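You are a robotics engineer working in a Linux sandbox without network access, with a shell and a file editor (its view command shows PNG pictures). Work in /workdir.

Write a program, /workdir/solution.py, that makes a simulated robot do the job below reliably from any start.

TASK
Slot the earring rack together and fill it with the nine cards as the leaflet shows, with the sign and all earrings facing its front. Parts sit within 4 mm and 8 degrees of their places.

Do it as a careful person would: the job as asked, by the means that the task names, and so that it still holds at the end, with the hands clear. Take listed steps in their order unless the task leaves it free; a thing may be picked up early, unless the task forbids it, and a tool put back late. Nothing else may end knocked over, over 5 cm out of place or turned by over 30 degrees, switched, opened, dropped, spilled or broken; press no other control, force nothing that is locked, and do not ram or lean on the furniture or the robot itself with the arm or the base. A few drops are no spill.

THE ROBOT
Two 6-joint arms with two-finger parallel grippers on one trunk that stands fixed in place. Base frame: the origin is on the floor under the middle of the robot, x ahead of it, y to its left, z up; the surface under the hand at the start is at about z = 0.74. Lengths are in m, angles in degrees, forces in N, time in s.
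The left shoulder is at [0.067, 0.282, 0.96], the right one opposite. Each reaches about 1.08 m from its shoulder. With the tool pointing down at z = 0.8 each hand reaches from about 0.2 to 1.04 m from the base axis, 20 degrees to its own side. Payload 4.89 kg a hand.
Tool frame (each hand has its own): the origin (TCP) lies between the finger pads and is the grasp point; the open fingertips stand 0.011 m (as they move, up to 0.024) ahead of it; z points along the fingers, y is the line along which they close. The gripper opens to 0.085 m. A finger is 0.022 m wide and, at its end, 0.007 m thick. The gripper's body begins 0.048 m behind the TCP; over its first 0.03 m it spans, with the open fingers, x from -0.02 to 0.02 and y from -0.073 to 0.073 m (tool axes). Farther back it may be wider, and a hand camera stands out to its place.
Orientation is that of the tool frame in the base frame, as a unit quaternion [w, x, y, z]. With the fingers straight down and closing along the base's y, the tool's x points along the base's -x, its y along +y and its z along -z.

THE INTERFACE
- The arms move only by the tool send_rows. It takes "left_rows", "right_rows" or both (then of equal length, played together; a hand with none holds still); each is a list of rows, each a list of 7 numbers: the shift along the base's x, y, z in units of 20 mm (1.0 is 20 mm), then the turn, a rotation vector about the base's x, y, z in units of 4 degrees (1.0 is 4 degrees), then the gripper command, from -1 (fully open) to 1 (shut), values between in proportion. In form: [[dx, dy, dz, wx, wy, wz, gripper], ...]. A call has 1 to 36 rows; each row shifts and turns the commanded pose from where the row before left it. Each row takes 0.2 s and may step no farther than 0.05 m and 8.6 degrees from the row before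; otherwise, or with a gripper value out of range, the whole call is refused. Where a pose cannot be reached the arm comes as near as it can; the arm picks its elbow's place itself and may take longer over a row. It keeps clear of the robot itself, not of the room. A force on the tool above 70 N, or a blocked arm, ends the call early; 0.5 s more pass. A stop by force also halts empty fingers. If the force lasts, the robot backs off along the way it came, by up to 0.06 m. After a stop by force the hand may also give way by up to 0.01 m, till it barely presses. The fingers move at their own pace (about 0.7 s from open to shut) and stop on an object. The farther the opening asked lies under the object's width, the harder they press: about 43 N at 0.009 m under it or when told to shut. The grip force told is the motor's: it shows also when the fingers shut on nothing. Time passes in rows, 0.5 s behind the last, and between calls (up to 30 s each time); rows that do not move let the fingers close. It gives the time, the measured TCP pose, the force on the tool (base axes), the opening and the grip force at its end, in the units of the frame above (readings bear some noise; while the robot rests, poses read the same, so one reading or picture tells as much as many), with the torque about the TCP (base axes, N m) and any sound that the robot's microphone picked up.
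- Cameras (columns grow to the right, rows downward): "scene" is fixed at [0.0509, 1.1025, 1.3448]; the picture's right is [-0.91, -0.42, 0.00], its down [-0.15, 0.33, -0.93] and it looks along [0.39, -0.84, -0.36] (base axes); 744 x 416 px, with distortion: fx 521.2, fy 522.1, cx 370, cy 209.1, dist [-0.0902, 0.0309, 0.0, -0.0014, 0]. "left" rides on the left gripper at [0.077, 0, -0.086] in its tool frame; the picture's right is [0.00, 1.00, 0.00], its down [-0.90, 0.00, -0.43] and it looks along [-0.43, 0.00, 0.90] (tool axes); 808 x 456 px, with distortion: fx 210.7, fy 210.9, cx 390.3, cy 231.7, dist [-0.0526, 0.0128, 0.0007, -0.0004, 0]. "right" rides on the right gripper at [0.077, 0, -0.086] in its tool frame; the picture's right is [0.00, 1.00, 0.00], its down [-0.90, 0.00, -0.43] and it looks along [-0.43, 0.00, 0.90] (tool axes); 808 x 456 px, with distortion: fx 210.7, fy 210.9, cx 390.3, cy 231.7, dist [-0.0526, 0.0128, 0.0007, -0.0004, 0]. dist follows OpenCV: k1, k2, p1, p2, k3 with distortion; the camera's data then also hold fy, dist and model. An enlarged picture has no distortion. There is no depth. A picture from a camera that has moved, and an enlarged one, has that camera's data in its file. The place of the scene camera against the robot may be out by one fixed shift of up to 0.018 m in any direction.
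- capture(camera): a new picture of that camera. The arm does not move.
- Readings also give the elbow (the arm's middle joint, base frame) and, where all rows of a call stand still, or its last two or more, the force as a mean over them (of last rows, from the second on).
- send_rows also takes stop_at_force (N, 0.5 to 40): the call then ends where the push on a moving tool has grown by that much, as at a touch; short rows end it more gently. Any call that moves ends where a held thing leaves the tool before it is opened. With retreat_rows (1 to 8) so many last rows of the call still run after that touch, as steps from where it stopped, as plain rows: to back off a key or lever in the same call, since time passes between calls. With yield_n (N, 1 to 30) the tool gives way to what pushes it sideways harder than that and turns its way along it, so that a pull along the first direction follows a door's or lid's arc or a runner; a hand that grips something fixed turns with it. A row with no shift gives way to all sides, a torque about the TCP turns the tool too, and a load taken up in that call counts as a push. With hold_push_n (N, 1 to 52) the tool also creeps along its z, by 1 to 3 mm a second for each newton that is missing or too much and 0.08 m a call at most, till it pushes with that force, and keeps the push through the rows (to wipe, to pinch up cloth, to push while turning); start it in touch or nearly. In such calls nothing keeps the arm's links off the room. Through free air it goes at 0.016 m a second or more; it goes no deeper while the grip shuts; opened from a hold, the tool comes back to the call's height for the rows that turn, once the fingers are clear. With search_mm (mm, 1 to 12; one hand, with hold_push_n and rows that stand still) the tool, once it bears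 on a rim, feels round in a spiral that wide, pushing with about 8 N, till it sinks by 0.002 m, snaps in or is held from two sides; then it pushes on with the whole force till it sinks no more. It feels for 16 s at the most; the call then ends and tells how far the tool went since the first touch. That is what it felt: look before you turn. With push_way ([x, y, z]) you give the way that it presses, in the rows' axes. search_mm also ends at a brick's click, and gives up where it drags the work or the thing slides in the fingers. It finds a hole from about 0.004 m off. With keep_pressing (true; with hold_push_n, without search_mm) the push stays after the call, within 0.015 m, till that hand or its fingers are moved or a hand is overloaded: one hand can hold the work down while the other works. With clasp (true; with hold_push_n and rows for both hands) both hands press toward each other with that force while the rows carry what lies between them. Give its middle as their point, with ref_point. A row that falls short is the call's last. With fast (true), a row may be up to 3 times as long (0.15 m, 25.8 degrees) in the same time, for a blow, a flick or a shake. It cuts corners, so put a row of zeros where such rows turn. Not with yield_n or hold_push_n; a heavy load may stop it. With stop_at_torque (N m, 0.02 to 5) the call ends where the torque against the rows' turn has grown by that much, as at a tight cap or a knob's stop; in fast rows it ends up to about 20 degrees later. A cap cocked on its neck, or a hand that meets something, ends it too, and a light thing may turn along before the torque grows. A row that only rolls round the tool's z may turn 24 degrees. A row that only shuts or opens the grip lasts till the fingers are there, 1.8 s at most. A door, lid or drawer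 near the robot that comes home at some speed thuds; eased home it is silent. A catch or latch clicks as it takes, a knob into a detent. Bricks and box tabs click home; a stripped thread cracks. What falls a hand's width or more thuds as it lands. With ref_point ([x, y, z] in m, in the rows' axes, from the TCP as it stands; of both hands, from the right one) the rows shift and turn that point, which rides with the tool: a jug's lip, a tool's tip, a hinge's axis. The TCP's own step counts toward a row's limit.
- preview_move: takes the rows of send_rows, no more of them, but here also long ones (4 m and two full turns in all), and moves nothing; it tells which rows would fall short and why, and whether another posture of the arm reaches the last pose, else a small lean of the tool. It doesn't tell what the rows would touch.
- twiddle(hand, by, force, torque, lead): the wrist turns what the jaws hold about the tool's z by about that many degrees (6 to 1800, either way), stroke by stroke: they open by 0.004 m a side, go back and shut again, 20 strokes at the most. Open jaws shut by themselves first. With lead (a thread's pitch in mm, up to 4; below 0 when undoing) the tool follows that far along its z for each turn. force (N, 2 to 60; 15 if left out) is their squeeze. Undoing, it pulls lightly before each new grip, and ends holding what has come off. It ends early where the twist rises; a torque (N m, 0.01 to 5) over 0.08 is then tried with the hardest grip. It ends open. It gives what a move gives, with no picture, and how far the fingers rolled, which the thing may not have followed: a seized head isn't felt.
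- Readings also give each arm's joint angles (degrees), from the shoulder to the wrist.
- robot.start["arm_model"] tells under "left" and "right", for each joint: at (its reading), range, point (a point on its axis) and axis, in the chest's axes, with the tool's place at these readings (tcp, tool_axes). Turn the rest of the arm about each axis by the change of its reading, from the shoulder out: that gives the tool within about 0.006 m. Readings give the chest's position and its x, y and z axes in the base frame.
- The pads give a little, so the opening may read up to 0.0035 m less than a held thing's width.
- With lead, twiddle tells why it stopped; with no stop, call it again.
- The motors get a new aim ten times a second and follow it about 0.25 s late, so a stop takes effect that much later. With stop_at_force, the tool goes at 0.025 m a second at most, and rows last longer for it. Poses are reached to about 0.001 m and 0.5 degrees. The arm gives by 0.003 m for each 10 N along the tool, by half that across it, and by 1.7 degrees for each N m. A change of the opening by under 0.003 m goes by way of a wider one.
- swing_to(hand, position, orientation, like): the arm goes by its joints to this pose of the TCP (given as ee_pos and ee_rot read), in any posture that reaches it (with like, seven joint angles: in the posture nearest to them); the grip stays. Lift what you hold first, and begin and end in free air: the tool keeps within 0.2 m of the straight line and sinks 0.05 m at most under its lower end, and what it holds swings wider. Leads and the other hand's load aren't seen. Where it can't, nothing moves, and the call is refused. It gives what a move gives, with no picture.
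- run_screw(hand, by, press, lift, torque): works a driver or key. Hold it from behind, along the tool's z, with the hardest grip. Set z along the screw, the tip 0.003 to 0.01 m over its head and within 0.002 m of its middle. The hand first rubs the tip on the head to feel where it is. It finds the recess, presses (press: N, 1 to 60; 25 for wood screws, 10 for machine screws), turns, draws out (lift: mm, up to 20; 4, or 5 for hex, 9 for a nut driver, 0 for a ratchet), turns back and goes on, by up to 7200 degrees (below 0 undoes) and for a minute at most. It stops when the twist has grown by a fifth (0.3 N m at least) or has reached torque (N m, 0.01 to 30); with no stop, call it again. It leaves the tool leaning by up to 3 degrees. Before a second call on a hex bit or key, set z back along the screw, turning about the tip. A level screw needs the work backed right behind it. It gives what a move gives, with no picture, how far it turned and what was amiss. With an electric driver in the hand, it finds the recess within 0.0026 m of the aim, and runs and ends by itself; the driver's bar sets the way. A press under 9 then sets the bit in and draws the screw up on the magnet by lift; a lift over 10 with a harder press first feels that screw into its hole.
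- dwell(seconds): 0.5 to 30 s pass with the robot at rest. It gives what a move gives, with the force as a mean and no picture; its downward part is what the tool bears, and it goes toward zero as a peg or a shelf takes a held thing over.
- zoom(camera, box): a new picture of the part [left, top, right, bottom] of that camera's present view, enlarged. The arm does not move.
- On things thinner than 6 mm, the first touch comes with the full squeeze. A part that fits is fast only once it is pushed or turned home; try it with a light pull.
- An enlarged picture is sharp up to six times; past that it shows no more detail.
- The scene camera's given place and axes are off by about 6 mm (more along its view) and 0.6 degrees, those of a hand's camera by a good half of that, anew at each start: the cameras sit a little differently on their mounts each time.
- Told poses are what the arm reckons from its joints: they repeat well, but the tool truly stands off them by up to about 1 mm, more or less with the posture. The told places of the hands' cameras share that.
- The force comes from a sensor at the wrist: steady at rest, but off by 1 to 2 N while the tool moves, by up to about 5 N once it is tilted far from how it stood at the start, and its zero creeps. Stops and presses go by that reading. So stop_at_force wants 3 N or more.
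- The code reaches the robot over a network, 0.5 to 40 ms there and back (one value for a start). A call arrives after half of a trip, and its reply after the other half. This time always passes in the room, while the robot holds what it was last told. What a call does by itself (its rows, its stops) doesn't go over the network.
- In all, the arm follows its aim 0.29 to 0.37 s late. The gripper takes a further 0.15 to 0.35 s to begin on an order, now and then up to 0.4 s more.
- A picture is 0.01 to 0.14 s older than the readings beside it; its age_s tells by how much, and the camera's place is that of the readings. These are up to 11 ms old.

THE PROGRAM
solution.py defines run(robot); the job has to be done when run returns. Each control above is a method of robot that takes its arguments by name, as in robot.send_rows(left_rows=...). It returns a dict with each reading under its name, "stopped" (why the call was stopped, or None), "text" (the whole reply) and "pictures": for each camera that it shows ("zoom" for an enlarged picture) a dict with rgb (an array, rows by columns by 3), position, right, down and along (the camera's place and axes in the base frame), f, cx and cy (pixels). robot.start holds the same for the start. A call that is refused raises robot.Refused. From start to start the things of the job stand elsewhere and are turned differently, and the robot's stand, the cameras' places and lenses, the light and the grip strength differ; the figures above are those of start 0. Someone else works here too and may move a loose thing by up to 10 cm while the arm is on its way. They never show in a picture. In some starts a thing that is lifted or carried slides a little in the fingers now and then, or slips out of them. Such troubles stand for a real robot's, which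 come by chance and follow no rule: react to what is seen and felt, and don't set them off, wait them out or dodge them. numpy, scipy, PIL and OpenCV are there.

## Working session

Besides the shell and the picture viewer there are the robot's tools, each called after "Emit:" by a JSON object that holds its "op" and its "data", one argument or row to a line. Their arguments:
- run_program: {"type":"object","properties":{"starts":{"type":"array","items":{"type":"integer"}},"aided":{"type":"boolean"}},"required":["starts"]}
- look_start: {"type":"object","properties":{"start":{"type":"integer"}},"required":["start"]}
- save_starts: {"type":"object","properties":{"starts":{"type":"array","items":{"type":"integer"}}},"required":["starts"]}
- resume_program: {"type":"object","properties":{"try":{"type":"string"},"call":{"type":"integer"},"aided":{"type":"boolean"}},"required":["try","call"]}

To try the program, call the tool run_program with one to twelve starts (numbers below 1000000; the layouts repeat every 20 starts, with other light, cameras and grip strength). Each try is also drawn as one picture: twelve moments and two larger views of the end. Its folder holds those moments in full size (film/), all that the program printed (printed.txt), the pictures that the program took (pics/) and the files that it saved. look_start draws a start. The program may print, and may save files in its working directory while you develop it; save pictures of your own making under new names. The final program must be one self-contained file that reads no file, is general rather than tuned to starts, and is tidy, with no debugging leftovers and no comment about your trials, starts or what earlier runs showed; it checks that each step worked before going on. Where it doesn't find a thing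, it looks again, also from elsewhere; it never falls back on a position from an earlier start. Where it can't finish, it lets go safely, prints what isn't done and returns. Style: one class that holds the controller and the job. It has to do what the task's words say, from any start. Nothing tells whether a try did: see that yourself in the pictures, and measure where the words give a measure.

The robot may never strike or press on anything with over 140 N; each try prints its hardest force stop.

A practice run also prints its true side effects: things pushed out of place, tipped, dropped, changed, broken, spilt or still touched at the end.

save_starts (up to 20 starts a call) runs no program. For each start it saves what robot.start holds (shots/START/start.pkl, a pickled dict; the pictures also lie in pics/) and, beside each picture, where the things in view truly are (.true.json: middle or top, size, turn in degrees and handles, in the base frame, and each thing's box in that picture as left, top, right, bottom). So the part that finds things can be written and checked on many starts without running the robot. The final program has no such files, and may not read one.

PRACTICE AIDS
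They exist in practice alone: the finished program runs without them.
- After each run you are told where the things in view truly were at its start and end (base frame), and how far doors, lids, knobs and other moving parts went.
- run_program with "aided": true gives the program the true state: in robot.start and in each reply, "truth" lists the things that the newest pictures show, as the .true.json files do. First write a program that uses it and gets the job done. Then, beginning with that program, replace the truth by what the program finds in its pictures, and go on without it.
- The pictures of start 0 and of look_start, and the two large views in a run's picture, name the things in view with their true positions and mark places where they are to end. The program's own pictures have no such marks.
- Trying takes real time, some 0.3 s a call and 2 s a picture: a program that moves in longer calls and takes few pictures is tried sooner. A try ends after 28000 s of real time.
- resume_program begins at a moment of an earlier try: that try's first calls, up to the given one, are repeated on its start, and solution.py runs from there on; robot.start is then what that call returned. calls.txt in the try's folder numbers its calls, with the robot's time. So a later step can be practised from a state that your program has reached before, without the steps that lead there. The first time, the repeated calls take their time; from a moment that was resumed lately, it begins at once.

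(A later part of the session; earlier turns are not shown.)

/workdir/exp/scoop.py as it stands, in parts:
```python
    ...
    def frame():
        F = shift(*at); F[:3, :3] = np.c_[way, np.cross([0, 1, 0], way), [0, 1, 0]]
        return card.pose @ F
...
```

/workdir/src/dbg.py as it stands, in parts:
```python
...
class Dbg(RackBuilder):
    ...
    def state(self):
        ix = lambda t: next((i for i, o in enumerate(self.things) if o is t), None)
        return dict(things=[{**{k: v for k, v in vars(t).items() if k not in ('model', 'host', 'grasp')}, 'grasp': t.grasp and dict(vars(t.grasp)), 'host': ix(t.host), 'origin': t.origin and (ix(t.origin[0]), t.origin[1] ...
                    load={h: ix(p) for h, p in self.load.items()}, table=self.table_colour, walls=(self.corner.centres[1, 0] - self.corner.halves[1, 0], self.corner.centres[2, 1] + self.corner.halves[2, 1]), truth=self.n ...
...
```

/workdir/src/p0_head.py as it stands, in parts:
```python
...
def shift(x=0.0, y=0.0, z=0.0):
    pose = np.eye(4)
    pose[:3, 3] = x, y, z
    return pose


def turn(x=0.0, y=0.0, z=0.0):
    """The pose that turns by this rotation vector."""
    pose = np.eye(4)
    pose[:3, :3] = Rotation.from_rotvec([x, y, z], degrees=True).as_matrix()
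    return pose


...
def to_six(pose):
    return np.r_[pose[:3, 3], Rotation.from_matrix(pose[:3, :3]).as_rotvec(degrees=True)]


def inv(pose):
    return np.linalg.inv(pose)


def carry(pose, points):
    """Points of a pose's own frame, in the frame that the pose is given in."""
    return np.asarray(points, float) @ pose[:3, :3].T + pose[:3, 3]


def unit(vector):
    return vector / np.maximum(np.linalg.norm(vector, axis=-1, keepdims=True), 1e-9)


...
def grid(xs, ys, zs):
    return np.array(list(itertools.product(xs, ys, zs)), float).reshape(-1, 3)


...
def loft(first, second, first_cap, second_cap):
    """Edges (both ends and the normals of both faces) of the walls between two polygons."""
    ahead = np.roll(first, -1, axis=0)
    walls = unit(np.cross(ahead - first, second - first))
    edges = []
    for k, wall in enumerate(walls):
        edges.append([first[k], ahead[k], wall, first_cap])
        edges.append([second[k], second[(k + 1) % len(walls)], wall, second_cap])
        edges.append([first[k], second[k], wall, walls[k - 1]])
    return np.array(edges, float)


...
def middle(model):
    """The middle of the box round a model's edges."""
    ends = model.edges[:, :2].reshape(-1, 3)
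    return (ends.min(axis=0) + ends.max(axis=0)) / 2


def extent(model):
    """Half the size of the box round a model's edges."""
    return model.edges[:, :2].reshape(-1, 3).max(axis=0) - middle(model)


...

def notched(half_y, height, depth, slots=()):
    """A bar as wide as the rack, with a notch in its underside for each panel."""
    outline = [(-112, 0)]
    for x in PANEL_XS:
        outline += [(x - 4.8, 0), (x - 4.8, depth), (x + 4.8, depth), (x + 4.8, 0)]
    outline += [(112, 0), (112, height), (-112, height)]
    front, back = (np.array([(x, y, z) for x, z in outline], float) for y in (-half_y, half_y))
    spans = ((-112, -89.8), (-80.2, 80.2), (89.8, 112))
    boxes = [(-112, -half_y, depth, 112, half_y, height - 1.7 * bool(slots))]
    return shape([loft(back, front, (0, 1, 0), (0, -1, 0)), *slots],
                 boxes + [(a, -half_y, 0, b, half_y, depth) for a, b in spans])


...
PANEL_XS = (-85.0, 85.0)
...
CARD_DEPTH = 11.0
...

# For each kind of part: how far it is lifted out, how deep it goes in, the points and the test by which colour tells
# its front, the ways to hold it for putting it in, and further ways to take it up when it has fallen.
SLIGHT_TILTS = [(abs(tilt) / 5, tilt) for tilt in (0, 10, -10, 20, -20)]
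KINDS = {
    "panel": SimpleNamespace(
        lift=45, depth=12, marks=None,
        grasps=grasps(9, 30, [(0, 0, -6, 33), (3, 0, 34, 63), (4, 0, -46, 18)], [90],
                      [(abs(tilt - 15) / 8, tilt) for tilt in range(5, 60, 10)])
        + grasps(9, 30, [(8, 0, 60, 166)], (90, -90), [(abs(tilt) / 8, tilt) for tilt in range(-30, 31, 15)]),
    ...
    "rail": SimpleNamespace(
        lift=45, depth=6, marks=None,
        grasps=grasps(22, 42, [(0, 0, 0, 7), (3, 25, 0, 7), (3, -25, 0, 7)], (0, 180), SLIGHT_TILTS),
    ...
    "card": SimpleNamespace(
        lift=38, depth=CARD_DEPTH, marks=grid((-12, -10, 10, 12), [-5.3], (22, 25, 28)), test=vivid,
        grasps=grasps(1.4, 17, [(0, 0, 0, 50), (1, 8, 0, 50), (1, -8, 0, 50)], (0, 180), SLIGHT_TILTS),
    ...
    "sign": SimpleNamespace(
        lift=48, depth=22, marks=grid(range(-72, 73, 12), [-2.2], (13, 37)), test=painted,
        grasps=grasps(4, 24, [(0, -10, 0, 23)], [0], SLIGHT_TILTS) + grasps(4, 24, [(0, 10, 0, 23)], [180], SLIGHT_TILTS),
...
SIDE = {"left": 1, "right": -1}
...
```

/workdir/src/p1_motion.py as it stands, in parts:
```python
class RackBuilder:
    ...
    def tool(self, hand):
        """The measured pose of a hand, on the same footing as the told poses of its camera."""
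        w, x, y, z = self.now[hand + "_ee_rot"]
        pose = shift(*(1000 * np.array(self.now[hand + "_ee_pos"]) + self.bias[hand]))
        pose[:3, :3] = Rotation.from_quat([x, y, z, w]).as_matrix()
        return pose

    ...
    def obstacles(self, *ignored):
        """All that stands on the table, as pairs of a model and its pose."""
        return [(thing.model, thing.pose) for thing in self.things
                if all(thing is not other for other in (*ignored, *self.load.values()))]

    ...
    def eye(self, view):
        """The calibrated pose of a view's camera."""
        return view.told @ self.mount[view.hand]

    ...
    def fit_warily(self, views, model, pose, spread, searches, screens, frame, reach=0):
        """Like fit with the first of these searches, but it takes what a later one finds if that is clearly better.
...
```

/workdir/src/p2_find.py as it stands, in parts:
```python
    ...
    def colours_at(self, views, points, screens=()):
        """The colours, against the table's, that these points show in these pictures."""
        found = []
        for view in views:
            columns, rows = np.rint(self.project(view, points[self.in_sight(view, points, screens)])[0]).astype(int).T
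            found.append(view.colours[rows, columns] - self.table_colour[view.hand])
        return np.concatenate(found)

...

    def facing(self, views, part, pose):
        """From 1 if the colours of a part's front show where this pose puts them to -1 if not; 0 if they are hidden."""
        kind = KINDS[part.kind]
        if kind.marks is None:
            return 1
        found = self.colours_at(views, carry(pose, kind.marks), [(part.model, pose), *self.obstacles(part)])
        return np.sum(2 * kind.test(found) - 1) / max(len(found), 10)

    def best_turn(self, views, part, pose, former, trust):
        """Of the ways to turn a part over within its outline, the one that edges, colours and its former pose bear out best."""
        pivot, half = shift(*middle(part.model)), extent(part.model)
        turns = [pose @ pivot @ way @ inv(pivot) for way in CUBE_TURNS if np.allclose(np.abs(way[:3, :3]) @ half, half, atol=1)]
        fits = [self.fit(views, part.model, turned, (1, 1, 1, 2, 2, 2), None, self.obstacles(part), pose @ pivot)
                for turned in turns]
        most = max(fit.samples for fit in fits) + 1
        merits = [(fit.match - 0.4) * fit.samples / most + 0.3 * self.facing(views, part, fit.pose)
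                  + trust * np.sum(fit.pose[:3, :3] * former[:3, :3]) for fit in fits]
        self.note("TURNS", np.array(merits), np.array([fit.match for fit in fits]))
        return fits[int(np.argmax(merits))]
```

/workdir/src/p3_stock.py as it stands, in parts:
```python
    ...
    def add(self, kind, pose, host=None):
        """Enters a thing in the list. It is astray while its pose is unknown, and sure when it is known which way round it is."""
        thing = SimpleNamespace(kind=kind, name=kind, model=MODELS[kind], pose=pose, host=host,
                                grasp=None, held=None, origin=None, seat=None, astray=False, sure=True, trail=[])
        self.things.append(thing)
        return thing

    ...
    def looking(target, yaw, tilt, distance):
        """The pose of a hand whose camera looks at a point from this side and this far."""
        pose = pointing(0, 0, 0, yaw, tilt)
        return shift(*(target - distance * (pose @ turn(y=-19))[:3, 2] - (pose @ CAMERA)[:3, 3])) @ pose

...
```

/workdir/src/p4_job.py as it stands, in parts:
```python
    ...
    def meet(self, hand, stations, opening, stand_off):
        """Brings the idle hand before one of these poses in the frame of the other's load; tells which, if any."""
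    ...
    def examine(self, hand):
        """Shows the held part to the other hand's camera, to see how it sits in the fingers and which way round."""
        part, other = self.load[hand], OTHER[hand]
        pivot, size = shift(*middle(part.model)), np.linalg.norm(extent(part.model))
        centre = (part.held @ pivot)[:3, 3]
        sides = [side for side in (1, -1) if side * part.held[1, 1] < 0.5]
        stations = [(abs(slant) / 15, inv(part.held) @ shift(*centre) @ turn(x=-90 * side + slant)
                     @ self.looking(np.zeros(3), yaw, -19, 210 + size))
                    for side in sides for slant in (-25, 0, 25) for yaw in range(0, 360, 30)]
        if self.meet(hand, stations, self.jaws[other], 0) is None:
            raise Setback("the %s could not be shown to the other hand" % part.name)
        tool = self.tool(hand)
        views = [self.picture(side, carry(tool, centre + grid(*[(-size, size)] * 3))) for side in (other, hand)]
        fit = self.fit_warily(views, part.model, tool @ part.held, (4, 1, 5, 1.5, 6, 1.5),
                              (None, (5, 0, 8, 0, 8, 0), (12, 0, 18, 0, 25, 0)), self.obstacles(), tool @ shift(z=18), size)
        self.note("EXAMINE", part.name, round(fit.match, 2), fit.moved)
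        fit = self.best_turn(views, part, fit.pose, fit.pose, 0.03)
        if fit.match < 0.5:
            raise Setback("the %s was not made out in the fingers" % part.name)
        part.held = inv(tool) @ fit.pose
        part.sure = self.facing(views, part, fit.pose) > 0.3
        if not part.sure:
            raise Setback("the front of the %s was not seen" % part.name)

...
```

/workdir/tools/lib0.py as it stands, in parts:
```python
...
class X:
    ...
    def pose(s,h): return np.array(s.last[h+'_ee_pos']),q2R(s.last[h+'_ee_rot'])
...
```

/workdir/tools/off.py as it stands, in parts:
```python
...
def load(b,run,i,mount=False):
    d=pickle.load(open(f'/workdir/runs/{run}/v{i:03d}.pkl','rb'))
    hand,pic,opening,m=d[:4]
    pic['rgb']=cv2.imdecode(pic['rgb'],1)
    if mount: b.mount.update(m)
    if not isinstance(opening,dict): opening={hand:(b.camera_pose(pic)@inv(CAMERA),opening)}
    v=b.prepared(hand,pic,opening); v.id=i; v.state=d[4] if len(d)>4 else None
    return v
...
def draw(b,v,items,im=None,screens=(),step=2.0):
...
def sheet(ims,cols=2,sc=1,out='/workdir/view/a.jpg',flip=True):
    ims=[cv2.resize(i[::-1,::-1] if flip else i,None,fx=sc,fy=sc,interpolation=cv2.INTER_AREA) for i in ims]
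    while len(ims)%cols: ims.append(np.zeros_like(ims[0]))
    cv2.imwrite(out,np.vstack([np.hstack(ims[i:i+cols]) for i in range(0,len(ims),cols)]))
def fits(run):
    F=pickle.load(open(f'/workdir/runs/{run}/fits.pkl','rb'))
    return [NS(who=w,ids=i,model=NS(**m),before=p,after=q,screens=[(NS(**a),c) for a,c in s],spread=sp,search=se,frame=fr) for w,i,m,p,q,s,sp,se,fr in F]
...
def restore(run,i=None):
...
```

View /workdir/view/a.jpg

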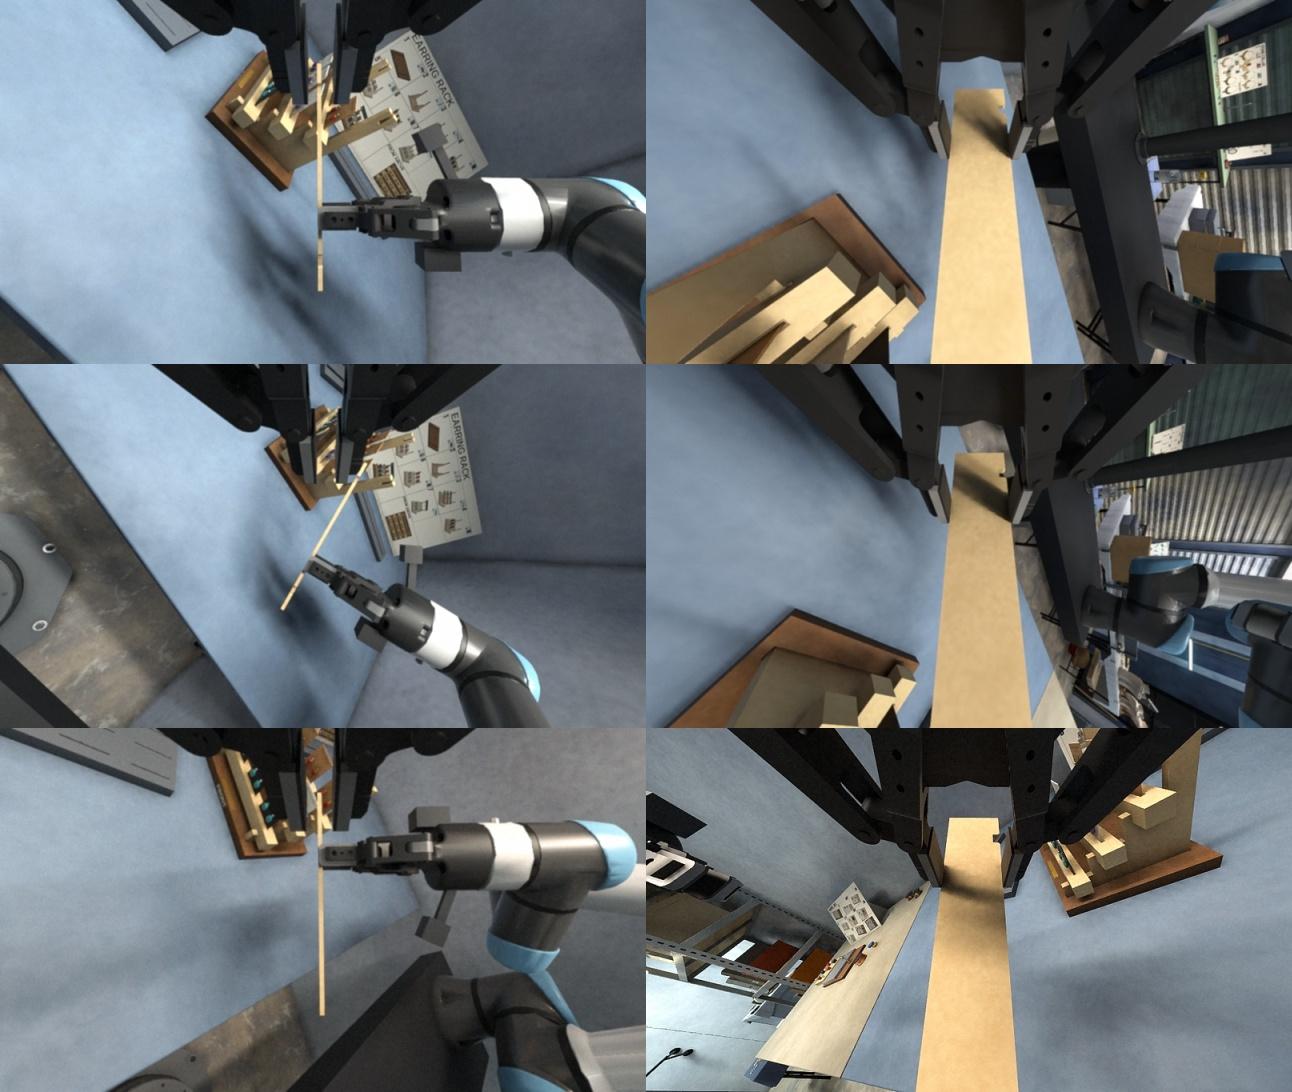

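```bash
cd /workdir && for s in 335 321; do echo == $s; grep -E "SETBACK|HUNT|LOCATE|NUDGE|HANDOVER|EXAMINE|TURNS|FORCED|PICK sign" runs/033_start$s/log.txt | tail -32 | cut -c1-230; done
```

```text
== 335
[370 t957 r1208] LOCATE sign [ 853.27 -261.74  742.  ] y [0. 0. 1.] z [-1.    0.03  0.  ] False False
[370 t957 r1209] NUDGE right [ 853.27 -396.02  743.96] [  0. 138.   0.] z [ 0.   -0.31 -0.95] y [ 0.    0.95 -0.31]
[384 t1011 r1274] HUNT sign [(0.46, 1.0, array([ 854., -210.,  743.])), (0.35, 1.0, array([ 854., -210.,  743.])), (0.31, 0.65, array([ 854., -201.,  743.]))] 1.3550182964120592
[384 t1011 r1274] TURNS [0.45 0.15 0.59 0.29] [0.85 0.85 1.   1.  ]
[384 t1011 r1274] LOCATE sign [ 853.61 -210.19  742.  ] y [0. 0. 1.] z [-1.    0.03  0.  ] False False
[384 t1011 r1275] NUDGE right [ 853.61 -344.55  743.96] [  0. 138.   0.] z [ 0.   -0.31 -0.95] y [ 0.    0.95 -0.31]
[400 t1077 r1359] HUNT sign [(0.46, 1.0, array([ 854., -119.,  743.])), (0.39, 1.0, array([ 854., -119.,  743.])), (0.35, 0.66, array([ 854., -110.,  742.]))] 1.3421346773119534
[400 t1077 r1360] TURNS [0.14 0.44 0.3  0.6 ] [0.84 0.84 1.   1.  ]
[400 t1077 r1360] LOCATE sign [ 853.85 -119.27  742.  ] y [-0.  0.  1.] z [-1.    0.03 -0.  ] False False
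[400 t1077 r1362] NUDGE right [ 853.85 -253.66  743.96] [ 0. 98.  0.] z [ 0.   -0.31 -0.95] y [ 0.    0.95 -0.31]
[415 t1140 r1428] HUNT sign [(0.5, 1.0, array([854., -49., 743.])), (0.41, 1.0, array([854., -49., 743.])), (0.35, 0.63, array([854., -39., 743.]))] 1.3836954763302436
[415 t1140 r1428] TURNS [0.11 0.41 0.28 0.59] [0.82 0.82 1.   1.  ]
[415 t1140 r1428] LOCATE sign [854.15 -48.38 742.  ] y [-0.  0.  1.] z [-1.    0.03 -0.  ] False False
[415 t1140 r1429] PICK sign [877.13 -49.13 742.  ] right tip [-45.    -3.75  23.  ] z [ 0. -1.  0.] w 46 world z [ 0. -0. -1.]
[425 t1194 r1473] EXAMINE sign 0.9 [-0.15 -0.38  1.08 -0.1  -0.1  -0.07]
[425 t1194 r1474] TURNS [0.15 0.21 0.07 0.22] [0.87 0.87 0.88 0.88]
[425 t1194 r1474] SETBACK the front of the sign was not seen
[429 t1200 r1481] EXAMINE sign 0.98 [-0.23 -0.07 -0.48  0.86 -0.28  0.01]
[429 t1200 r1481] TURNS [0.2  0.21 0.08 0.2 ] [0.92 0.92 0.96 0.96]
[429 t1200 r1481] SETBACK the front of the sign was not seen
[433 t1208 r1492] EXAMINE sign 0.93 [-2.71  0.4   0.08  0.15  0.07  0.1 ]
[433 t1208 r1492] TURNS [0.15 0.18 0.04 0.16] [0.89 0.89 0.89 0.89]
[433 t1208 r1492] SETBACK the front of the sign was not seen
[439 t1227 r1514] EXAMINE sign 0.94 [ 3.39 -0.2  -0.76 -0.12 -3.17  0.03]
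[439 t1227 r1514] TURNS [-0.07 -0.08  0.16  0.27] [0.79 0.79 0.89 0.89]
[439 t1227 r1514] SETBACK the front of the sign was not seen
[443 t1232 r1524] EXAMINE sign 0.98 [-1.8   0.05  1.31  0.06  0.61  0.13]
[443 t1232 r1524] TURNS [0.07 0.16 0.27 0.48] [0.89 0.89 0.98 0.98]
[443 t1232 r1524] SETBACK the front of the sign was not seen
[448 t1247 r1543] EXAMINE sign 0.92 [-0.06 -0.44  0.73  0.73  0.04  0.22]
[448 t1247 r1543] TURNS [-0.07  0.01  0.18  0.35] [0.73 0.73 0.92 0.92]
[448 t1247 r1543] SETBACK the front of the sign was not seen
== 321
[225 t540 r745] NUDGE left [632.44  -4.11 741.8 ] [-119.51   69.      0.  ] z [-0. -0. -1.] y [ 0.87 -0.5   0.  ]
[240 t612 r814] HUNT white card [(0.7, 0.96, array([474.,  72., 746.]))] 1.5514800310134889
[240 t612 r815] TURNS [0.26 0.56 0.26 0.56] [0.96 0.96 0.96 0.96]
[240 t612 r815] LOCATE white card [474.29  71.51 745.1 ] y [0. 0. 1.] z [-0.9   0.44  0.  ] False False
[257 t667 r884] EXAMINE white card 0.96 [-1.84  0.14  0.19 -0.34 -0.09  0.12]
[257 t667 r884] TURNS [0.52 0.36 0.52 0.94] [0.96 0.96 0.96 0.96]
[262 t686 r911] HANDOVER left 0.98 [-0.35 -1.06 -0.67 -0.15  0.09 -0.47] grasp [ -8.   0.  74.   0. 180.   0.] tools [[  0.22   0.79  -0.58]
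[348 t879 r1145] PICK sign [ 804.48 -345.3   747.03] right tip [10.  0. 23.] z [-0.  0. -1.] w 4 world z [ 0.  0. -1.]
[354 t897 r1163] FORCED DROP sign [ 734.44 -295.41 1001.86]
[357 t905 r1170] SETBACK the sign slipped out of the fingers
[367 t930 r1228] HUNT sign [(0.52, 1.0, array([ 719., -296.,  742.])), (0.41, 1.0, array([ 719., -296.,  742.])), (0.39, 0.61, array([ 723., -287.,  742.]))] 1.4146030147870383
[367 t930 r1229] TURNS [0.08 0.38 0.3  0.6 ] [0.79 0.79 1.   1.  ]
[367 t930 r1229] LOCATE sign [ 719.   -295.84  742.  ] y [ 0. -0.  1.] z [-0.92  0.4   0.  ] False False
[367 t930 r1230] PICK sign [ 740.1  -304.97  742.  ] right tip [-45.    -3.75  23.  ] z [ 0. -1.  0.] w 46 world z [-0.  0. -1.]
[378 t983 r1272] EXAMINE sign 0.98 [ 0.12 -0.04 -0.54 -0.02 -0.09  0.46]
[378 t983 r1272] TURNS [0.17 0.08 0.28 0.33] [0.82 0.82 0.98 0.98]
[378 t983 r1272] SETBACK the front of the sign was not seen
[382 t992 r1285] EXAMINE sign 1.0 [-1.46 -0.08  1.13 -0.95  0.09 -0.19]
[382 t992 r1285] TURNS [0.1  0.19 0.26 0.43] [0.89 0.89 1.   1.  ]
[382 t992 r1285] SETBACK the front of the sign was not seen
[387 t1007 r1304] EXAMINE sign 0.96 [ 0.61  0.21 -0.35  1.14 -0.1  -0.05]
[387 t1007 r1304] TURNS [-0.01 -0.06 -0.    0.  ] [0.64 0.64 0.67 0.67]
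[387 t1007 r1304] SETBACK the front of the sign was not seen
[391 t1012 r1312] EXAMINE sign 0.93 [ 0.11 -0.19  0.58 -0.24 -0.24 -0.07]
[391 t1012 r1313] TURNS [0.09 0.39 0.17 0.59] [0.83 0.83 0.93 0.93]
[391 t1012 r1313] SETBACK the front of the sign was not seen
[396 t1026 r1331] EXAMINE sign 0.81 [-18.09   0.    -0.83  -1.06  -4.32  -0.19]
[396 t1026 r1331] TURNS [0.03 0.08 0.03 0.2 ] [0.76 0.76 0.78 0.78]
[396 t1026 r1331] SETBACK the front of the sign was not seen
[400 t1040 r1348] EXAMINE sign 0.59 [17.63 -0.36  0.41  0.47 -0.88  0.17]
[400 t1040 r1348] TURNS [-0.18  0.12  0.06  0.48] [0.55 0.55 0.81 0.81]
[400 t1040 r1348] SETBACK the front of the sign was not seen
```

```bash
cd /workdir && python3 - <<'E'
import re
p='src/p0_head.py'; s=open(p).read()
s=s.replace('''lift=45, depth=12, marks=None,''','''lift=45, depth=12, marks=(),''')
s=s.replace('''lift=45, depth=6, marks=None,''','''lift=45, depth=6, marks=(),''')
s=s.replace('''lift=38, depth=CARD_DEPTH, marks=grid((-12, -10, 10, 12), [-5.3], (22, 25, 28)), test=vivid,''',
'''lift=38, depth=CARD_DEPTH, marks=[(1, grid((-12, -10, 10, 12), [-5.3], (22, 25, 28)))], test=vivid, glance=0,''')
s=s.replace('''lift=48, depth=22, marks=grid(range(-72, 73, 12), [-2.2], (13, 37)), test=painted,''',
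'''lift=48, depth=22, marks=[(vote, grid(range(-96, 97, 8), [-2.2 * vote], (13, 37))) for vote in (1, -1)],
        test=painted, glance=0.2,''')
s=s.replace('''# For each kind of part: how far it is lifted out, how deep it goes in, the points and the test by which colour tells
# its front, the ways to hold it for putting it in, and further ways to take it up when it has fallen.''',
'''# For each kind of part: how far it is lifted out and how deep it goes in; the points that pass a colour test (1) or
# fail it (-1), unless they are seen at a mere glance; the ways to hold it for putting it in, and further ways to take
# it up when it has fallen.''')
open(p,'w').write(s)
p='src/p2_find.py'; s=open(p).read()
s=s.replace('''        found = []
        for view in views:
            columns, rows''','''        found = [np.zeros((0, 3))]
        for view in views:
            columns, rows''')
old=s[s.index('    def facing('):s.index('    def best_turn(')]
new='''    def facing(self, views, part, pose):
        """From 1 if a part's faces show the colours that this pose gives them to -1 if not; 0 if they are hidden."""
        kind, screens = KINDS[part.kind], [(part.model, pose), *self.obstacles(part)]
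        if not kind.marks:
            return 1
        views = [view for view in views if abs(unit((inv(pose) @ self.eye(view))[:3, 3])[1]) >= kind.glance]
        votes = np.concatenate([vote * (2 * kind.test(self.colours_at(views, carry(pose, points), screens)) - 1)
                                for vote, points in kind.marks])
        return votes.sum() / max(len(votes), 10)

'''
s=s.replace(old,new)
open(p,'w').write(s)
E
cat > /tmp/s2.py <<'E'
exec(open('/workdir/tools/off.py').read())
def exam(run):
    F=fits(run); done=set()
    for f in F:
        if f.who=='attempt' and len(f.ids)==2 and tuple(f.ids) not in done and f.spread==(4,1,5,1.5,6,1.5):
            done.add(tuple(f.ids))
            b,v=restore(run,f.ids[0]); hand=next(h for h in SIDE if b.load[h] is not None); part=b.load[hand]
            if part.kind not in sys.argv[1]: continue
            views=[load(b,run,i,True) for i in f.ids]; tool=views[1].tools[hand]; b.note=lambda *a:None
            size=np.linalg.norm(extent(part.model))
            fit=b.fit_warily(views, part.model, tool @ part.held, (4, 1, 5, 1.5, 6, 1.5),(None, (5, 0, 8, 0, 8, 0), (12, 0, 18, 0, 25, 0)), b.obstacles(), tool @ shift(z=18), size)
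            out=[]; b.note=lambda *a:out.append(a)
            g=b.best_turn(views, part, fit.pose, fit.pose, 0.03)
            T=[t for t in (views[1].state['truth'] or []) if part.kind in t['name']]
            c=carry(g.pose,middle(part.model))
            t=min(T,key=lambda t:np.linalg.norm(np.array(t['centre'])*1000-c)) if T else None
            print(run,f.ids,part.kind,'m%.2f'%fit.match,fit.moved,out[0][1:],'facing %.2f'%b.facing(views,part,g.pose),'turned %.0f'%np.linalg.norm(to_six(inv(fit.pose)@g.pose)[3:]), t and (np.array(t['centre'])*1000-c, t['tilt'], round(np.degrees(np.arccos(g.pose[2,2])))),flush=True)
for run in sys.argv[2:]: exam(run)
E
python3 /tmp/s2.py sign,rail 033_start335 033_start321 031_start301 033_start329
```

```text
033_start335 [137, 138] sign m0.95 [-0.1  -0.1  -0.08 -1.71 -0.07 -0.04] (array([0.08, 0.68, 0.19, 0.91]), array([0.89, 0.89, 0.92, 0.92])) facing 1.00 turned 0 (array([ 0.41,  0.62, -0.61]), 119, 118)
033_start335 [139, 140] sign m0.99 [ 0.15  0.02 -0.58 -0.7  -0.25  0.01] (array([0.03, 0.63, 0.25, 0.97]), array([0.85, 0.85, 0.99, 0.99])) facing 1.00 turned 0 (array([ 0.36,  0.16, -0.82]), 130, 130)
033_start335 [141, 142] sign m0.91 [-0.13  0.2  -0.44 -1.38 -0.07  0.03] (array([0.25, 0.85, 0.03, 0.75]), array([0.99, 0.99, 0.91, 0.91])) facing 1.00 turned 180 (array([ 0.26,  1.03, -0.56]), 115, 114)
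033_start335 [143, 144] sign m1.00 [ 3.55 -0.13 -0.31  0.63 -3.01  0.08] (array([0.17, 0.77, 0.08, 0.8 ]), array([0.9, 0.9, 1. , 1. ])) facing 1.00 turned 0 (array([ 1.98,  0.49, -0.97]), 48, 49)
033_start335 [145, 146] sign m1.00 [-0.56  0.07  0.99  1.25  0.59  0.09] (array([0.16, 0.76, 0.17, 0.89]), array([0.89, 0.89, 1.  , 1.  ])) facing 1.00 turned 1 (array([ 1.09,  0.93, -0.65]), 71, 71)
033_start335 [147, 148] sign m0.90 [ 0.51 -0.08  0.37  2.06  0.27  0.18] (array([ 0.16,  0.76, -0.02,  0.7 ]), array([0.89, 0.89, 0.92, 0.92])) facing 1.00 turned 180 (array([ 0.28,  0.77, -0.29]), 55, 124)
033_start321 [120, 121] sign m0.95 [ 0.09 -0.11 -0.36  0.48 -0.07  0.45] (array([0.14, 0.74, 0.06, 0.78]), array([0.88, 0.88, 0.95, 0.95])) facing 1.00 turned 0 (array([-0.39, -0.92, -1.08]), 53, 53)
033_start321 [122, 123] sign m1.00 [-0.15 -0.08  0.39  0.35  0.12 -0.1 ] (array([0.17, 0.77, 0.11, 0.83]), array([0.9, 0.9, 1. , 1. ])) facing 1.00 turned 0 (array([-1.16, -1.52, -0.4 ]), 45, 46)
033_start321 [124, 125] sign m0.97 [ 0.87 -0.21 -0.54 -0.39  0.    0.02] (array([0.04, 0.64, 0.23, 0.95]), array([0.88, 0.88, 0.97, 0.97])) facing 1.00 turned 0 (array([-1.16, -1.36, -1.11]), 125, 123)
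033_start321 [126, 127] sign m0.94 [ 0.02 -0.27  0.69 -0.29 -0.22 -0.06] (array([0.06, 0.66, 0.21, 0.93]), array([0.81, 0.81, 0.94, 0.94])) facing 1.00 turned 0 (array([-0.94, -1.6 , -0.68]), 113, 112)
033_start321 [128, 129] sign m0.85 [ 0.27  0.08  0.78  0.42 -4.3  -0.13] (array([-0.  ,  0.6 , -0.09,  0.63]), array([0.73, 0.73, 0.83, 0.83])) facing 1.00 turned 1 (array([-0.28, -1.18, -0.74]), 53, 53)
033_start321 [130, 131] sign m0.55 [16.7  -0.22  0.29  1.02 -0.9   0.21] (array([-0.14,  0.46, -0.06,  0.66]), array([0.59, 0.59, 0.71, 0.71])) facing 1.00 turned 3 (array([-2.62, -0.41, -3.32]), 65, 61)
031_start301 [117, 118] sign m0.79 [-3.9  -0.1   5.22  0.04  0.48  0.11] (array([0.09, 0.69, 0.2 , 0.64]), array([0.84, 0.84, 0.8 , 0.8 ])) facing 1.00 turned 180 (array([-0.34, -1.6 , -0.95]), 51, 51)
033_start329 [48, 49] rail m0.32 [ 0.1   0.7   1.01 -0.12  0.11 -0.59] (array([0.4 , 0.4 , 0.2 , 0.32, 0.41, 0.66, 0.6 , 0.34]), array([0.58, 0.58, 0.33, 0.33, 0.47, 0.75, 0.75, 0.47])) facing 1.00 turned 88 (array([ 1.51, -1.78, -0.87]), 137, 135)
033_start329 [50, 51] rail m0.41 [ 2.14 -0.11 -7.02 -0.08 -3.07  0.81] (array([0.29, 0.29, 0.29, 0.41, 0.19, 0.34, 0.28, 0.13]), array([0.43, 0.43, 0.42, 0.42, 0.24, 0.41, 0.41, 0.24])) facing 1.00 turned 0 (array([-1.51,  7.64, -6.4 ]), 129, 45)
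033_start329 [52, 53] rail m0.31 [-0.19  0.45 -0.8   0.    1.64  0.06] (array([0.35, 0.35, 0.19, 0.31, 0.38, 0.64, 0.58, 0.32]), array([0.51, 0.51, 0.31, 0.31, 0.45, 0.73, 0.73, 0.45])) facing 1.00 turned 88 (array([-0.51, -2.39, -0.3 ]), 120, 119)
033_start329 [54, 55] rail m0.40 [ 1.59  0.07 -8.27 -0.65 -1.55  0.69] (array([0.18, 0.18, 0.25, 0.37, 0.11, 0.31, 0.25, 0.05]), array([0.31, 0.31, 0.38, 0.38, 0.16, 0.38, 0.38, 0.16])) facing 1.00 turned 0 (array([ 4.92,  6.78, -5.6 ]), 115, 51)
033_start329 [56, 57] rail m0.42 [ 1.68  0.25 -5.58  0.23 -2.85  0.57] (array([0.22, 0.22, 0.28, 0.4 , 0.18, 0.29, 0.23, 0.12]), array([0.34, 0.34, 0.41, 0.41, 0.23, 0.36, 0.36, 0.23])) facing 1.00 turned 1 (array([ 4.31,  5.14, -5.14]), 121, 50)
033_start329 [58, 59] rail m0.38 [-0.22  0.63  1.69  0.14  0.53 -0.7 ] (array([0.49, 0.49, 0.26, 0.38, 0.48, 0.71, 0.65, 0.42]), array([0.67, 0.67, 0.39, 0.39, 0.55, 0.82, 0.82, 0.55])) facing 1.00 turned 89 (array([ 0.6 , -3.13,  0.91]), 131, 131)
```

```bash
cd /workdir && python3 - <<'E'
p='src/p0_head.py'; s=open(p).read()
s=s.replace('''        edges.append([first[k], second[k], wall, walls[k - 1]])
''','''        if wall @ walls[k - 1] < 0.999:
            edges.append([first[k], second[k], wall, walls[k - 1]])
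''')
old=s[s.index('def notched('):s.index('    front, back = (np.array([(x, y, z) for x, z in outline]')]
new='''def notched(half_y, height, depth, slots=()):
    """A bar as wide as the rack, with a notch in its underside for each panel; all long edges are divided alike."""
    outline = [(-112, 0)]
    for x in PANEL_XS:
        outline += [(x - 4.8, 0), (x - 4.8, depth), (x + 4.8, depth), (x + 4.8, 0)]
    outline += [(112, 0), *((x, height) for x in (112, 89.8, 80.2, -80.2, -89.8, -112))]
'''
s=s.replace(old,new)
open(p,'w').write(s)
p='src/p4_job.py'; s=open(p).read()
old=s[s.index('        sides = [side for side in (1, -1) if side * part.held'):s.index('        if self.meet(hand, stations, self.jaws[other], 0) is None:')]
new='''        sights = [(abs(slant) / 15, inv(part.held) @ shift(*centre) @ turn(x=-90 * side + slant))
                  for side in (1, -1) if side * part.held[1, 1] < 0.5 for slant in (-25, 0, 25)]
        stations = [(cost, frame @ self.looking(np.zeros(3), yaw, -19, 210 + size)) for cost, frame in sights
                    if abs(frame[1, 2]) >= KINDS[part.kind].glance for yaw in range(0, 360, 30)]
'''
s=s.replace(old,new)
open(p,'w').write(s)
p='src/p0_head.py'; s=open(p).read()
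s=s.replace("marks=(),","marks=(), glance=0,")
open(p,'w').write(s)
E
python3 /tmp/s2.py sign,rail 033_start335 033_start321 031_start301 033_start329
```

```text
033_start335 [137, 138] sign m0.95 [-0.11 -0.1  -0.16 -1.9  -0.05 -0.01] (array([0.15, 0.75, 0.2 , 0.92]), array([0.89, 0.89, 0.94, 0.94])) facing 1.00 turned 0 (array([ 0.42,  0.59, -0.52]), 119, 118)
033_start335 [139, 140] sign m0.97 [ 0.21  0.03 -0.68 -0.84 -0.26  0.01] (array([0.17, 0.77, 0.24, 0.96]), array([0.91, 0.91, 0.97, 0.97])) facing 1.00 turned 0 (array([ 0.31,  0.21, -0.89]), 130, 130)
033_start335 [141, 142] sign m0.93 [ 0.05  0.2  -0.57 -1.48 -0.15  0.01] (array([0.25, 0.85, 0.19, 0.91]), array([0.99, 0.99, 0.93, 0.93])) facing 1.00 turned 1 (array([ 0.3 ,  1.05, -0.56]), 115, 66)
033_start335 [143, 144] sign m1.00 [ 3.15 -0.16 -0.03  0.87 -2.81  0.12] (array([0.2 , 0.8 , 0.15, 0.87]), array([0.93, 0.93, 1.  , 1.  ])) facing 1.00 turned 0 (array([ 1.6 ,  0.49, -0.97]), 48, 50)
033_start335 [145, 146] sign m0.99 [-0.8   0.01  1.16  1.32  0.67  0.14] (array([0.15, 0.75, 0.24, 0.96]), array([0.88, 0.88, 0.99, 0.99])) facing 1.00 turned 1 (array([ 0.79,  0.91, -0.66]), 71, 72)
033_start335 [147, 148] sign m0.92 [ 0.74 -0.02  0.28  2.31  0.25  0.17] (array([0.18, 0.78, 0.05, 0.77]), array([0.91, 0.91, 0.92, 0.92])) facing 1.00 turned 180 (array([ 0.48,  0.66, -0.29]), 55, 124)
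033_start321 [120, 121] sign m0.97 [-0.03 -0.08 -0.32  0.57 -0.03  0.43] (array([0.15, 0.75, 0.22, 0.94]), array([0.88, 0.88, 0.97, 0.97])) facing 1.00 turned 0 (array([-0.49, -0.92, -1.12]), 53, 53)
033_start321 [122, 123] sign m1.00 [-0.24 -0.05  0.42  0.45  0.17 -0.12] (array([0.17, 0.77, 0.26, 0.98]), array([0.91, 0.91, 1.  , 1.  ])) facing 1.00 turned 0 (array([-1.22, -1.52, -0.46]), 45, 46)
033_start321 [124, 125] sign m0.97 [ 0.89 -0.21 -0.58 -0.47  0.    0.02] (array([0.17, 0.77, 0.22, 0.94]), array([0.9 , 0.9 , 0.97, 0.97])) facing 1.00 turned 0 (array([-1.23, -1.34, -1.14]), 125, 123)
033_start321 [126, 127] sign m0.95 [-0.04 -0.21  0.75 -0.21 -0.19 -0.09] (array([0.08, 0.68, 0.19, 0.91]), array([0.82, 0.82, 0.95, 0.95])) facing 1.00 turned 0 (array([-0.9, -1.6, -0.6]), 113, 112)
033_start321 [128, 129] sign m0.85 [-0.09  0.1   0.97 -0.11 -4.34 -0.19] (array([ 0.02,  0.62, -0.04,  0.68]), array([0.75, 0.75, 0.79, 0.79])) facing 1.00 turned 1 (array([-0.51, -1.17, -0.69]), 53, 53)
033_start321 [130, 131] sign m0.56 [15.83 -0.12  0.57  0.71 -0.56  0.06] (array([-0.15,  0.45, -0.06,  0.66]), array([0.58, 0.58, 0.68, 0.68])) facing 1.00 turned 3 (array([-3.47, -1.12, -3.45]), 65, 62)
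031_start301 [117, 118] sign m0.75 [-3.93 -0.12  5.07  0.22  0.42  0.1 ] (array([0.09, 0.69, 0.11, 0.65]), array([0.82, 0.82, 0.76, 0.76])) facing 1.00 turned 180 (array([-0.26, -1.7 , -0.97]), 51, 52)
033_start329 [48, 49] rail m0.40 [ 0.14  0.94  1.15  0.06 -0.02 -1.26] (array([0.39, 0.39, 0.28, 0.4 , 0.43, 0.63, 0.57, 0.37]), array([0.57, 0.57, 0.41, 0.41, 0.5 , 0.75, 0.75, 0.5 ])) facing 1.00 turned 89 (array([ 1.76, -2.17, -1.25]), 137, 135)
033_start329 [50, 51] rail m0.38 [ 0.21  0.31  1.32 -0.08 -0.33 -0.71] (array([0.41, 0.41, 0.25, 0.37, 0.45, 0.65, 0.58, 0.39]), array([0.62, 0.62, 0.38, 0.38, 0.52, 0.76, 0.76, 0.52])) facing 1.00 turned 88 (array([ 1.69, -0.9 , -0.38]), 129, 126)
033_start329 [52, 53] rail m0.38 [-0.31  1.17  2.72  0.59  0.03 -1.23] (array([0.36, 0.36, 0.25, 0.37, 0.41, 0.59, 0.53, 0.35]), array([0.52, 0.52, 0.38, 0.38, 0.48, 0.71, 0.71, 0.48])) facing 1.00 turned 88 (array([-0.01, -3.89, -0.5 ]), 120, 119)
033_start329 [54, 55] rail m0.46 [-0.58  0.82  2.36  0.61  0.01 -1.35] (array([0.38, 0.38, 0.32, 0.44, 0.45, 0.63, 0.57, 0.39]), array([0.55, 0.55, 0.45, 0.45, 0.52, 0.75, 0.75, 0.52])) facing 1.00 turned 89 (array([ 0.87, -3.67, -0.45]), 115, 115)
033_start329 [56, 57] rail m0.43 [-0.2   0.78  1.11  0.46  0.42 -1.18] (array([0.37, 0.37, 0.29, 0.41, 0.44, 0.61, 0.55, 0.38]), array([0.53, 0.53, 0.42, 0.42, 0.51, 0.73, 0.73, 0.51])) facing 1.00 turned 88 (array([ 0.84, -3.65, -0.04]), 121, 120)
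033_start329 [58, 59] rail m0.46 [-0.24  0.85  1.74  0.54  0.42 -1.2 ] (array([0.45, 0.45, 0.33, 0.45, 0.51, 0.65, 0.59, 0.45]), array([0.63, 0.63, 0.46, 0.46, 0.59, 0.78, 0.78, 0.59])) facing 1.00 turned 89 (array([ 0.37, -4.06,  0.21]), 131, 131)
```

```bash
cd /workdir && cat > /tmp/s2.py <<'E'
exec(open('/workdir/tools/off.py').read())
ims=[]
def exam(run):
    F=fits(run); done=set()
    for f in F:
        if f.who=='attempt' and len(f.ids)==2 and tuple(f.ids) not in done and f.spread==(4,1,5,1.5,6,1.5):
            done.add(tuple(f.ids))
            b,v=restore(run,f.ids[0]); hand=next(h for h in SIDE if b.load[h] is not None); part=b.load[hand]
            if part.kind not in sys.argv[1]: continue
            views=[load(b,run,i,True) for i in f.ids]; tool=views[1].tools[hand]; b.note=lambda *a:None
            size=np.linalg.norm(extent(part.model)); pose=tool@part.held; line=''
            for _ in range(2):
                fit=b.fit_warily(views, part.model, pose, (4, 1, 5, 1.5, 6, 1.5),(None, (5, 0, 8, 0, 8, 0), (12, 0, 18, 0, 25, 0)), b.obstacles(), tool @ shift(z=18), size)
                out=[]; b.note=lambda *a:out.append(a)
                g=b.best_turn(views, part, fit.pose, fit.pose, 0.03); pose=g.pose
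                line+=' m%.2f>%.2f t%.0f'%(fit.match,g.match,np.linalg.norm(to_six(inv(fit.pose)@g.pose)[3:]))
            T=[t for t in (views[1].state['truth'] or []) if part.kind in t['name']]
            c=carry(g.pose,middle(part.model))
            t=min(T,key=lambda t:np.linalg.norm(np.array(t['centre'])*1000-c)) if T else None
            inc=unit((inv(pose)@b.eye(views[0]))[:3,3])[1]
            print(run,f.ids,part.kind,line,'inc %.2f'%inc,out[0][1],'facing %.2f'%b.facing(views,part,g.pose), t and (np.array(t['centre'])*1000-c, t['tilt'], round(np.degrees(np.arccos(g.pose[2,2])))),flush=True)
            if len(ims)<6: ims.extend(draw(b,v,[(part.model,pose)],step=3) for v in views)
for run in sys.argv[2:]: exam(run)
sheet(ims,2,0.8)
E
python3 /tmp/s2.py sign,rail 033_start329 033_start335 033_start321 031_start301
```

```text
033_start329 [48, 49] rail  m0.40>0.75 t89 m0.76>0.76 t0 inc -1.00 [0.37 0.37 0.58 0.7  0.34 0.45 0.39 0.28] facing 1.00 (array([ 1.86, -2.38, -1.4 ]), 137, 135)
033_start329 [50, 51] rail  m0.38>0.76 t88 m0.74>0.74 t0 inc -1.00 [0.39 0.39 0.57 0.69 0.32 0.47 0.41 0.26] facing 1.00 (array([ 1.66, -0.92, -0.34]), 129, 126)
033_start329 [52, 53] rail  m0.38>0.71 t88 m0.71>0.70 t0 inc -1.00 [0.36 0.36 0.53 0.65 0.31 0.43 0.37 0.25] facing 1.00 (array([ 0.06, -4.18, -0.54]), 120, 119)
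033_start329 [54, 55] rail  m0.46>0.75 t89 m0.75>0.74 t0 inc -1.00 [0.4  0.4  0.56 0.68 0.38 0.48 0.42 0.32] facing 1.00 (array([ 0.92, -3.89, -0.55]), 115, 114)
033_start329 [56, 57] rail  m0.43>0.73 t88 m0.76>0.77 t0 inc -1.00 [0.37 0.37 0.58 0.7  0.36 0.43 0.37 0.3 ] facing 1.00 (array([ 0.76, -3.63,  0.15]), 121, 119)
033_start329 [58, 59] rail  m0.46>0.78 t89 m0.78>0.77 t0 inc -1.00 [0.41 0.41 0.59 0.71 0.4  0.49 0.43 0.34] facing 1.00 (array([ 0.96, -5.52,  0.34]), 131, 131)
033_start335 [137, 138] sign  m0.95>0.94 t0 m0.94>0.94 t0 inc 0.02 [0.15 0.75 0.21 0.93] facing 1.00 (array([ 0.43,  0.55, -0.45]), 119, 118)
033_start335 [139, 140] sign  m0.97>0.97 t0 m0.97>0.97 t0 inc 0.02 [0.18 0.78 0.22 0.94] facing 1.00 (array([ 0.35,  0.27, -0.91]), 130, 130)
033_start335 [141, 142] sign  m0.93>0.93 t1 m0.94>0.93 t1 inc 0.02 [0.25 0.85 0.19 0.91] facing 1.00 (array([ 0.32,  1.06, -0.55]), 115, 66)
033_start335 [143, 144] sign  m1.00>1.00 t0 m1.00>1.00 t1 inc 0.02 [0.19 0.79 0.19 0.91] facing 1.00 (array([ 1.47,  0.49, -0.95]), 48, 50)
033_start335 [145, 146] sign  m0.99>0.99 t1 m0.99>0.99 t0 inc 0.02 [0.15 0.75 0.25 0.97] facing 1.00 (array([ 1.33,  0.97, -0.62]), 71, 72)
033_start335 [147, 148] sign  m0.92>0.91 t180 m0.91>0.91 t0 inc 0.01 [0.05 0.65 0.18 0.9 ] facing 1.00 (array([ 0.33,  0.72, -0.3 ]), 55, 124)
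033_start321 [120, 121] sign  m0.97>0.97 t0 m0.97>0.97 t0 inc 0.02 [0.15 0.75 0.22 0.94] facing 1.00 (array([-0.42, -0.91, -1.13]), 53, 54)
033_start321 [122, 123] sign  m1.00>1.00 t0 m1.00>1.00 t0 inc 0.01 [0.16 0.76 0.26 0.98] facing 1.00 (array([-1.14, -1.5 , -0.45]), 45, 46)
033_start321 [124, 125] sign  m0.97>0.97 t0 m0.97>0.97 t0 inc 0.05 [0.16 0.76 0.23 0.95] facing 1.00 (array([-1.1 , -1.37, -1.11]), 125, 123)
033_start321 [126, 127] sign  m0.95>0.95 t0 m0.95>0.95 t0 inc 0.47 [0.08 0.68 0.2  0.92] facing 1.00 (array([-0.9, -1.6, -0.6]), 113, 112)
033_start321 [128, 129] sign  m0.85>0.79 t1 m0.85>0.79 t1 inc 0.02 [ 0.02  0.62 -0.03  0.69] facing 1.00 (array([-0.5 , -1.18, -0.69]), 53, 53)
033_start321 [130, 131] sign  m0.56>0.68 t3 m0.72>0.72 t0 inc 0.33 [ 0.05  0.65 -0.01  0.71] facing 1.00 (array([-1.58,  1.02, -2.12]), 65, 62)
031_start301 [117, 118] sign  m0.75>0.82 t180 m0.82>0.81 t0 inc -0.93 [0.11 0.5  0.08 0.8 ] facing 1.00 (array([-0.28, -1.69, -1.08]), 51, 52)
```

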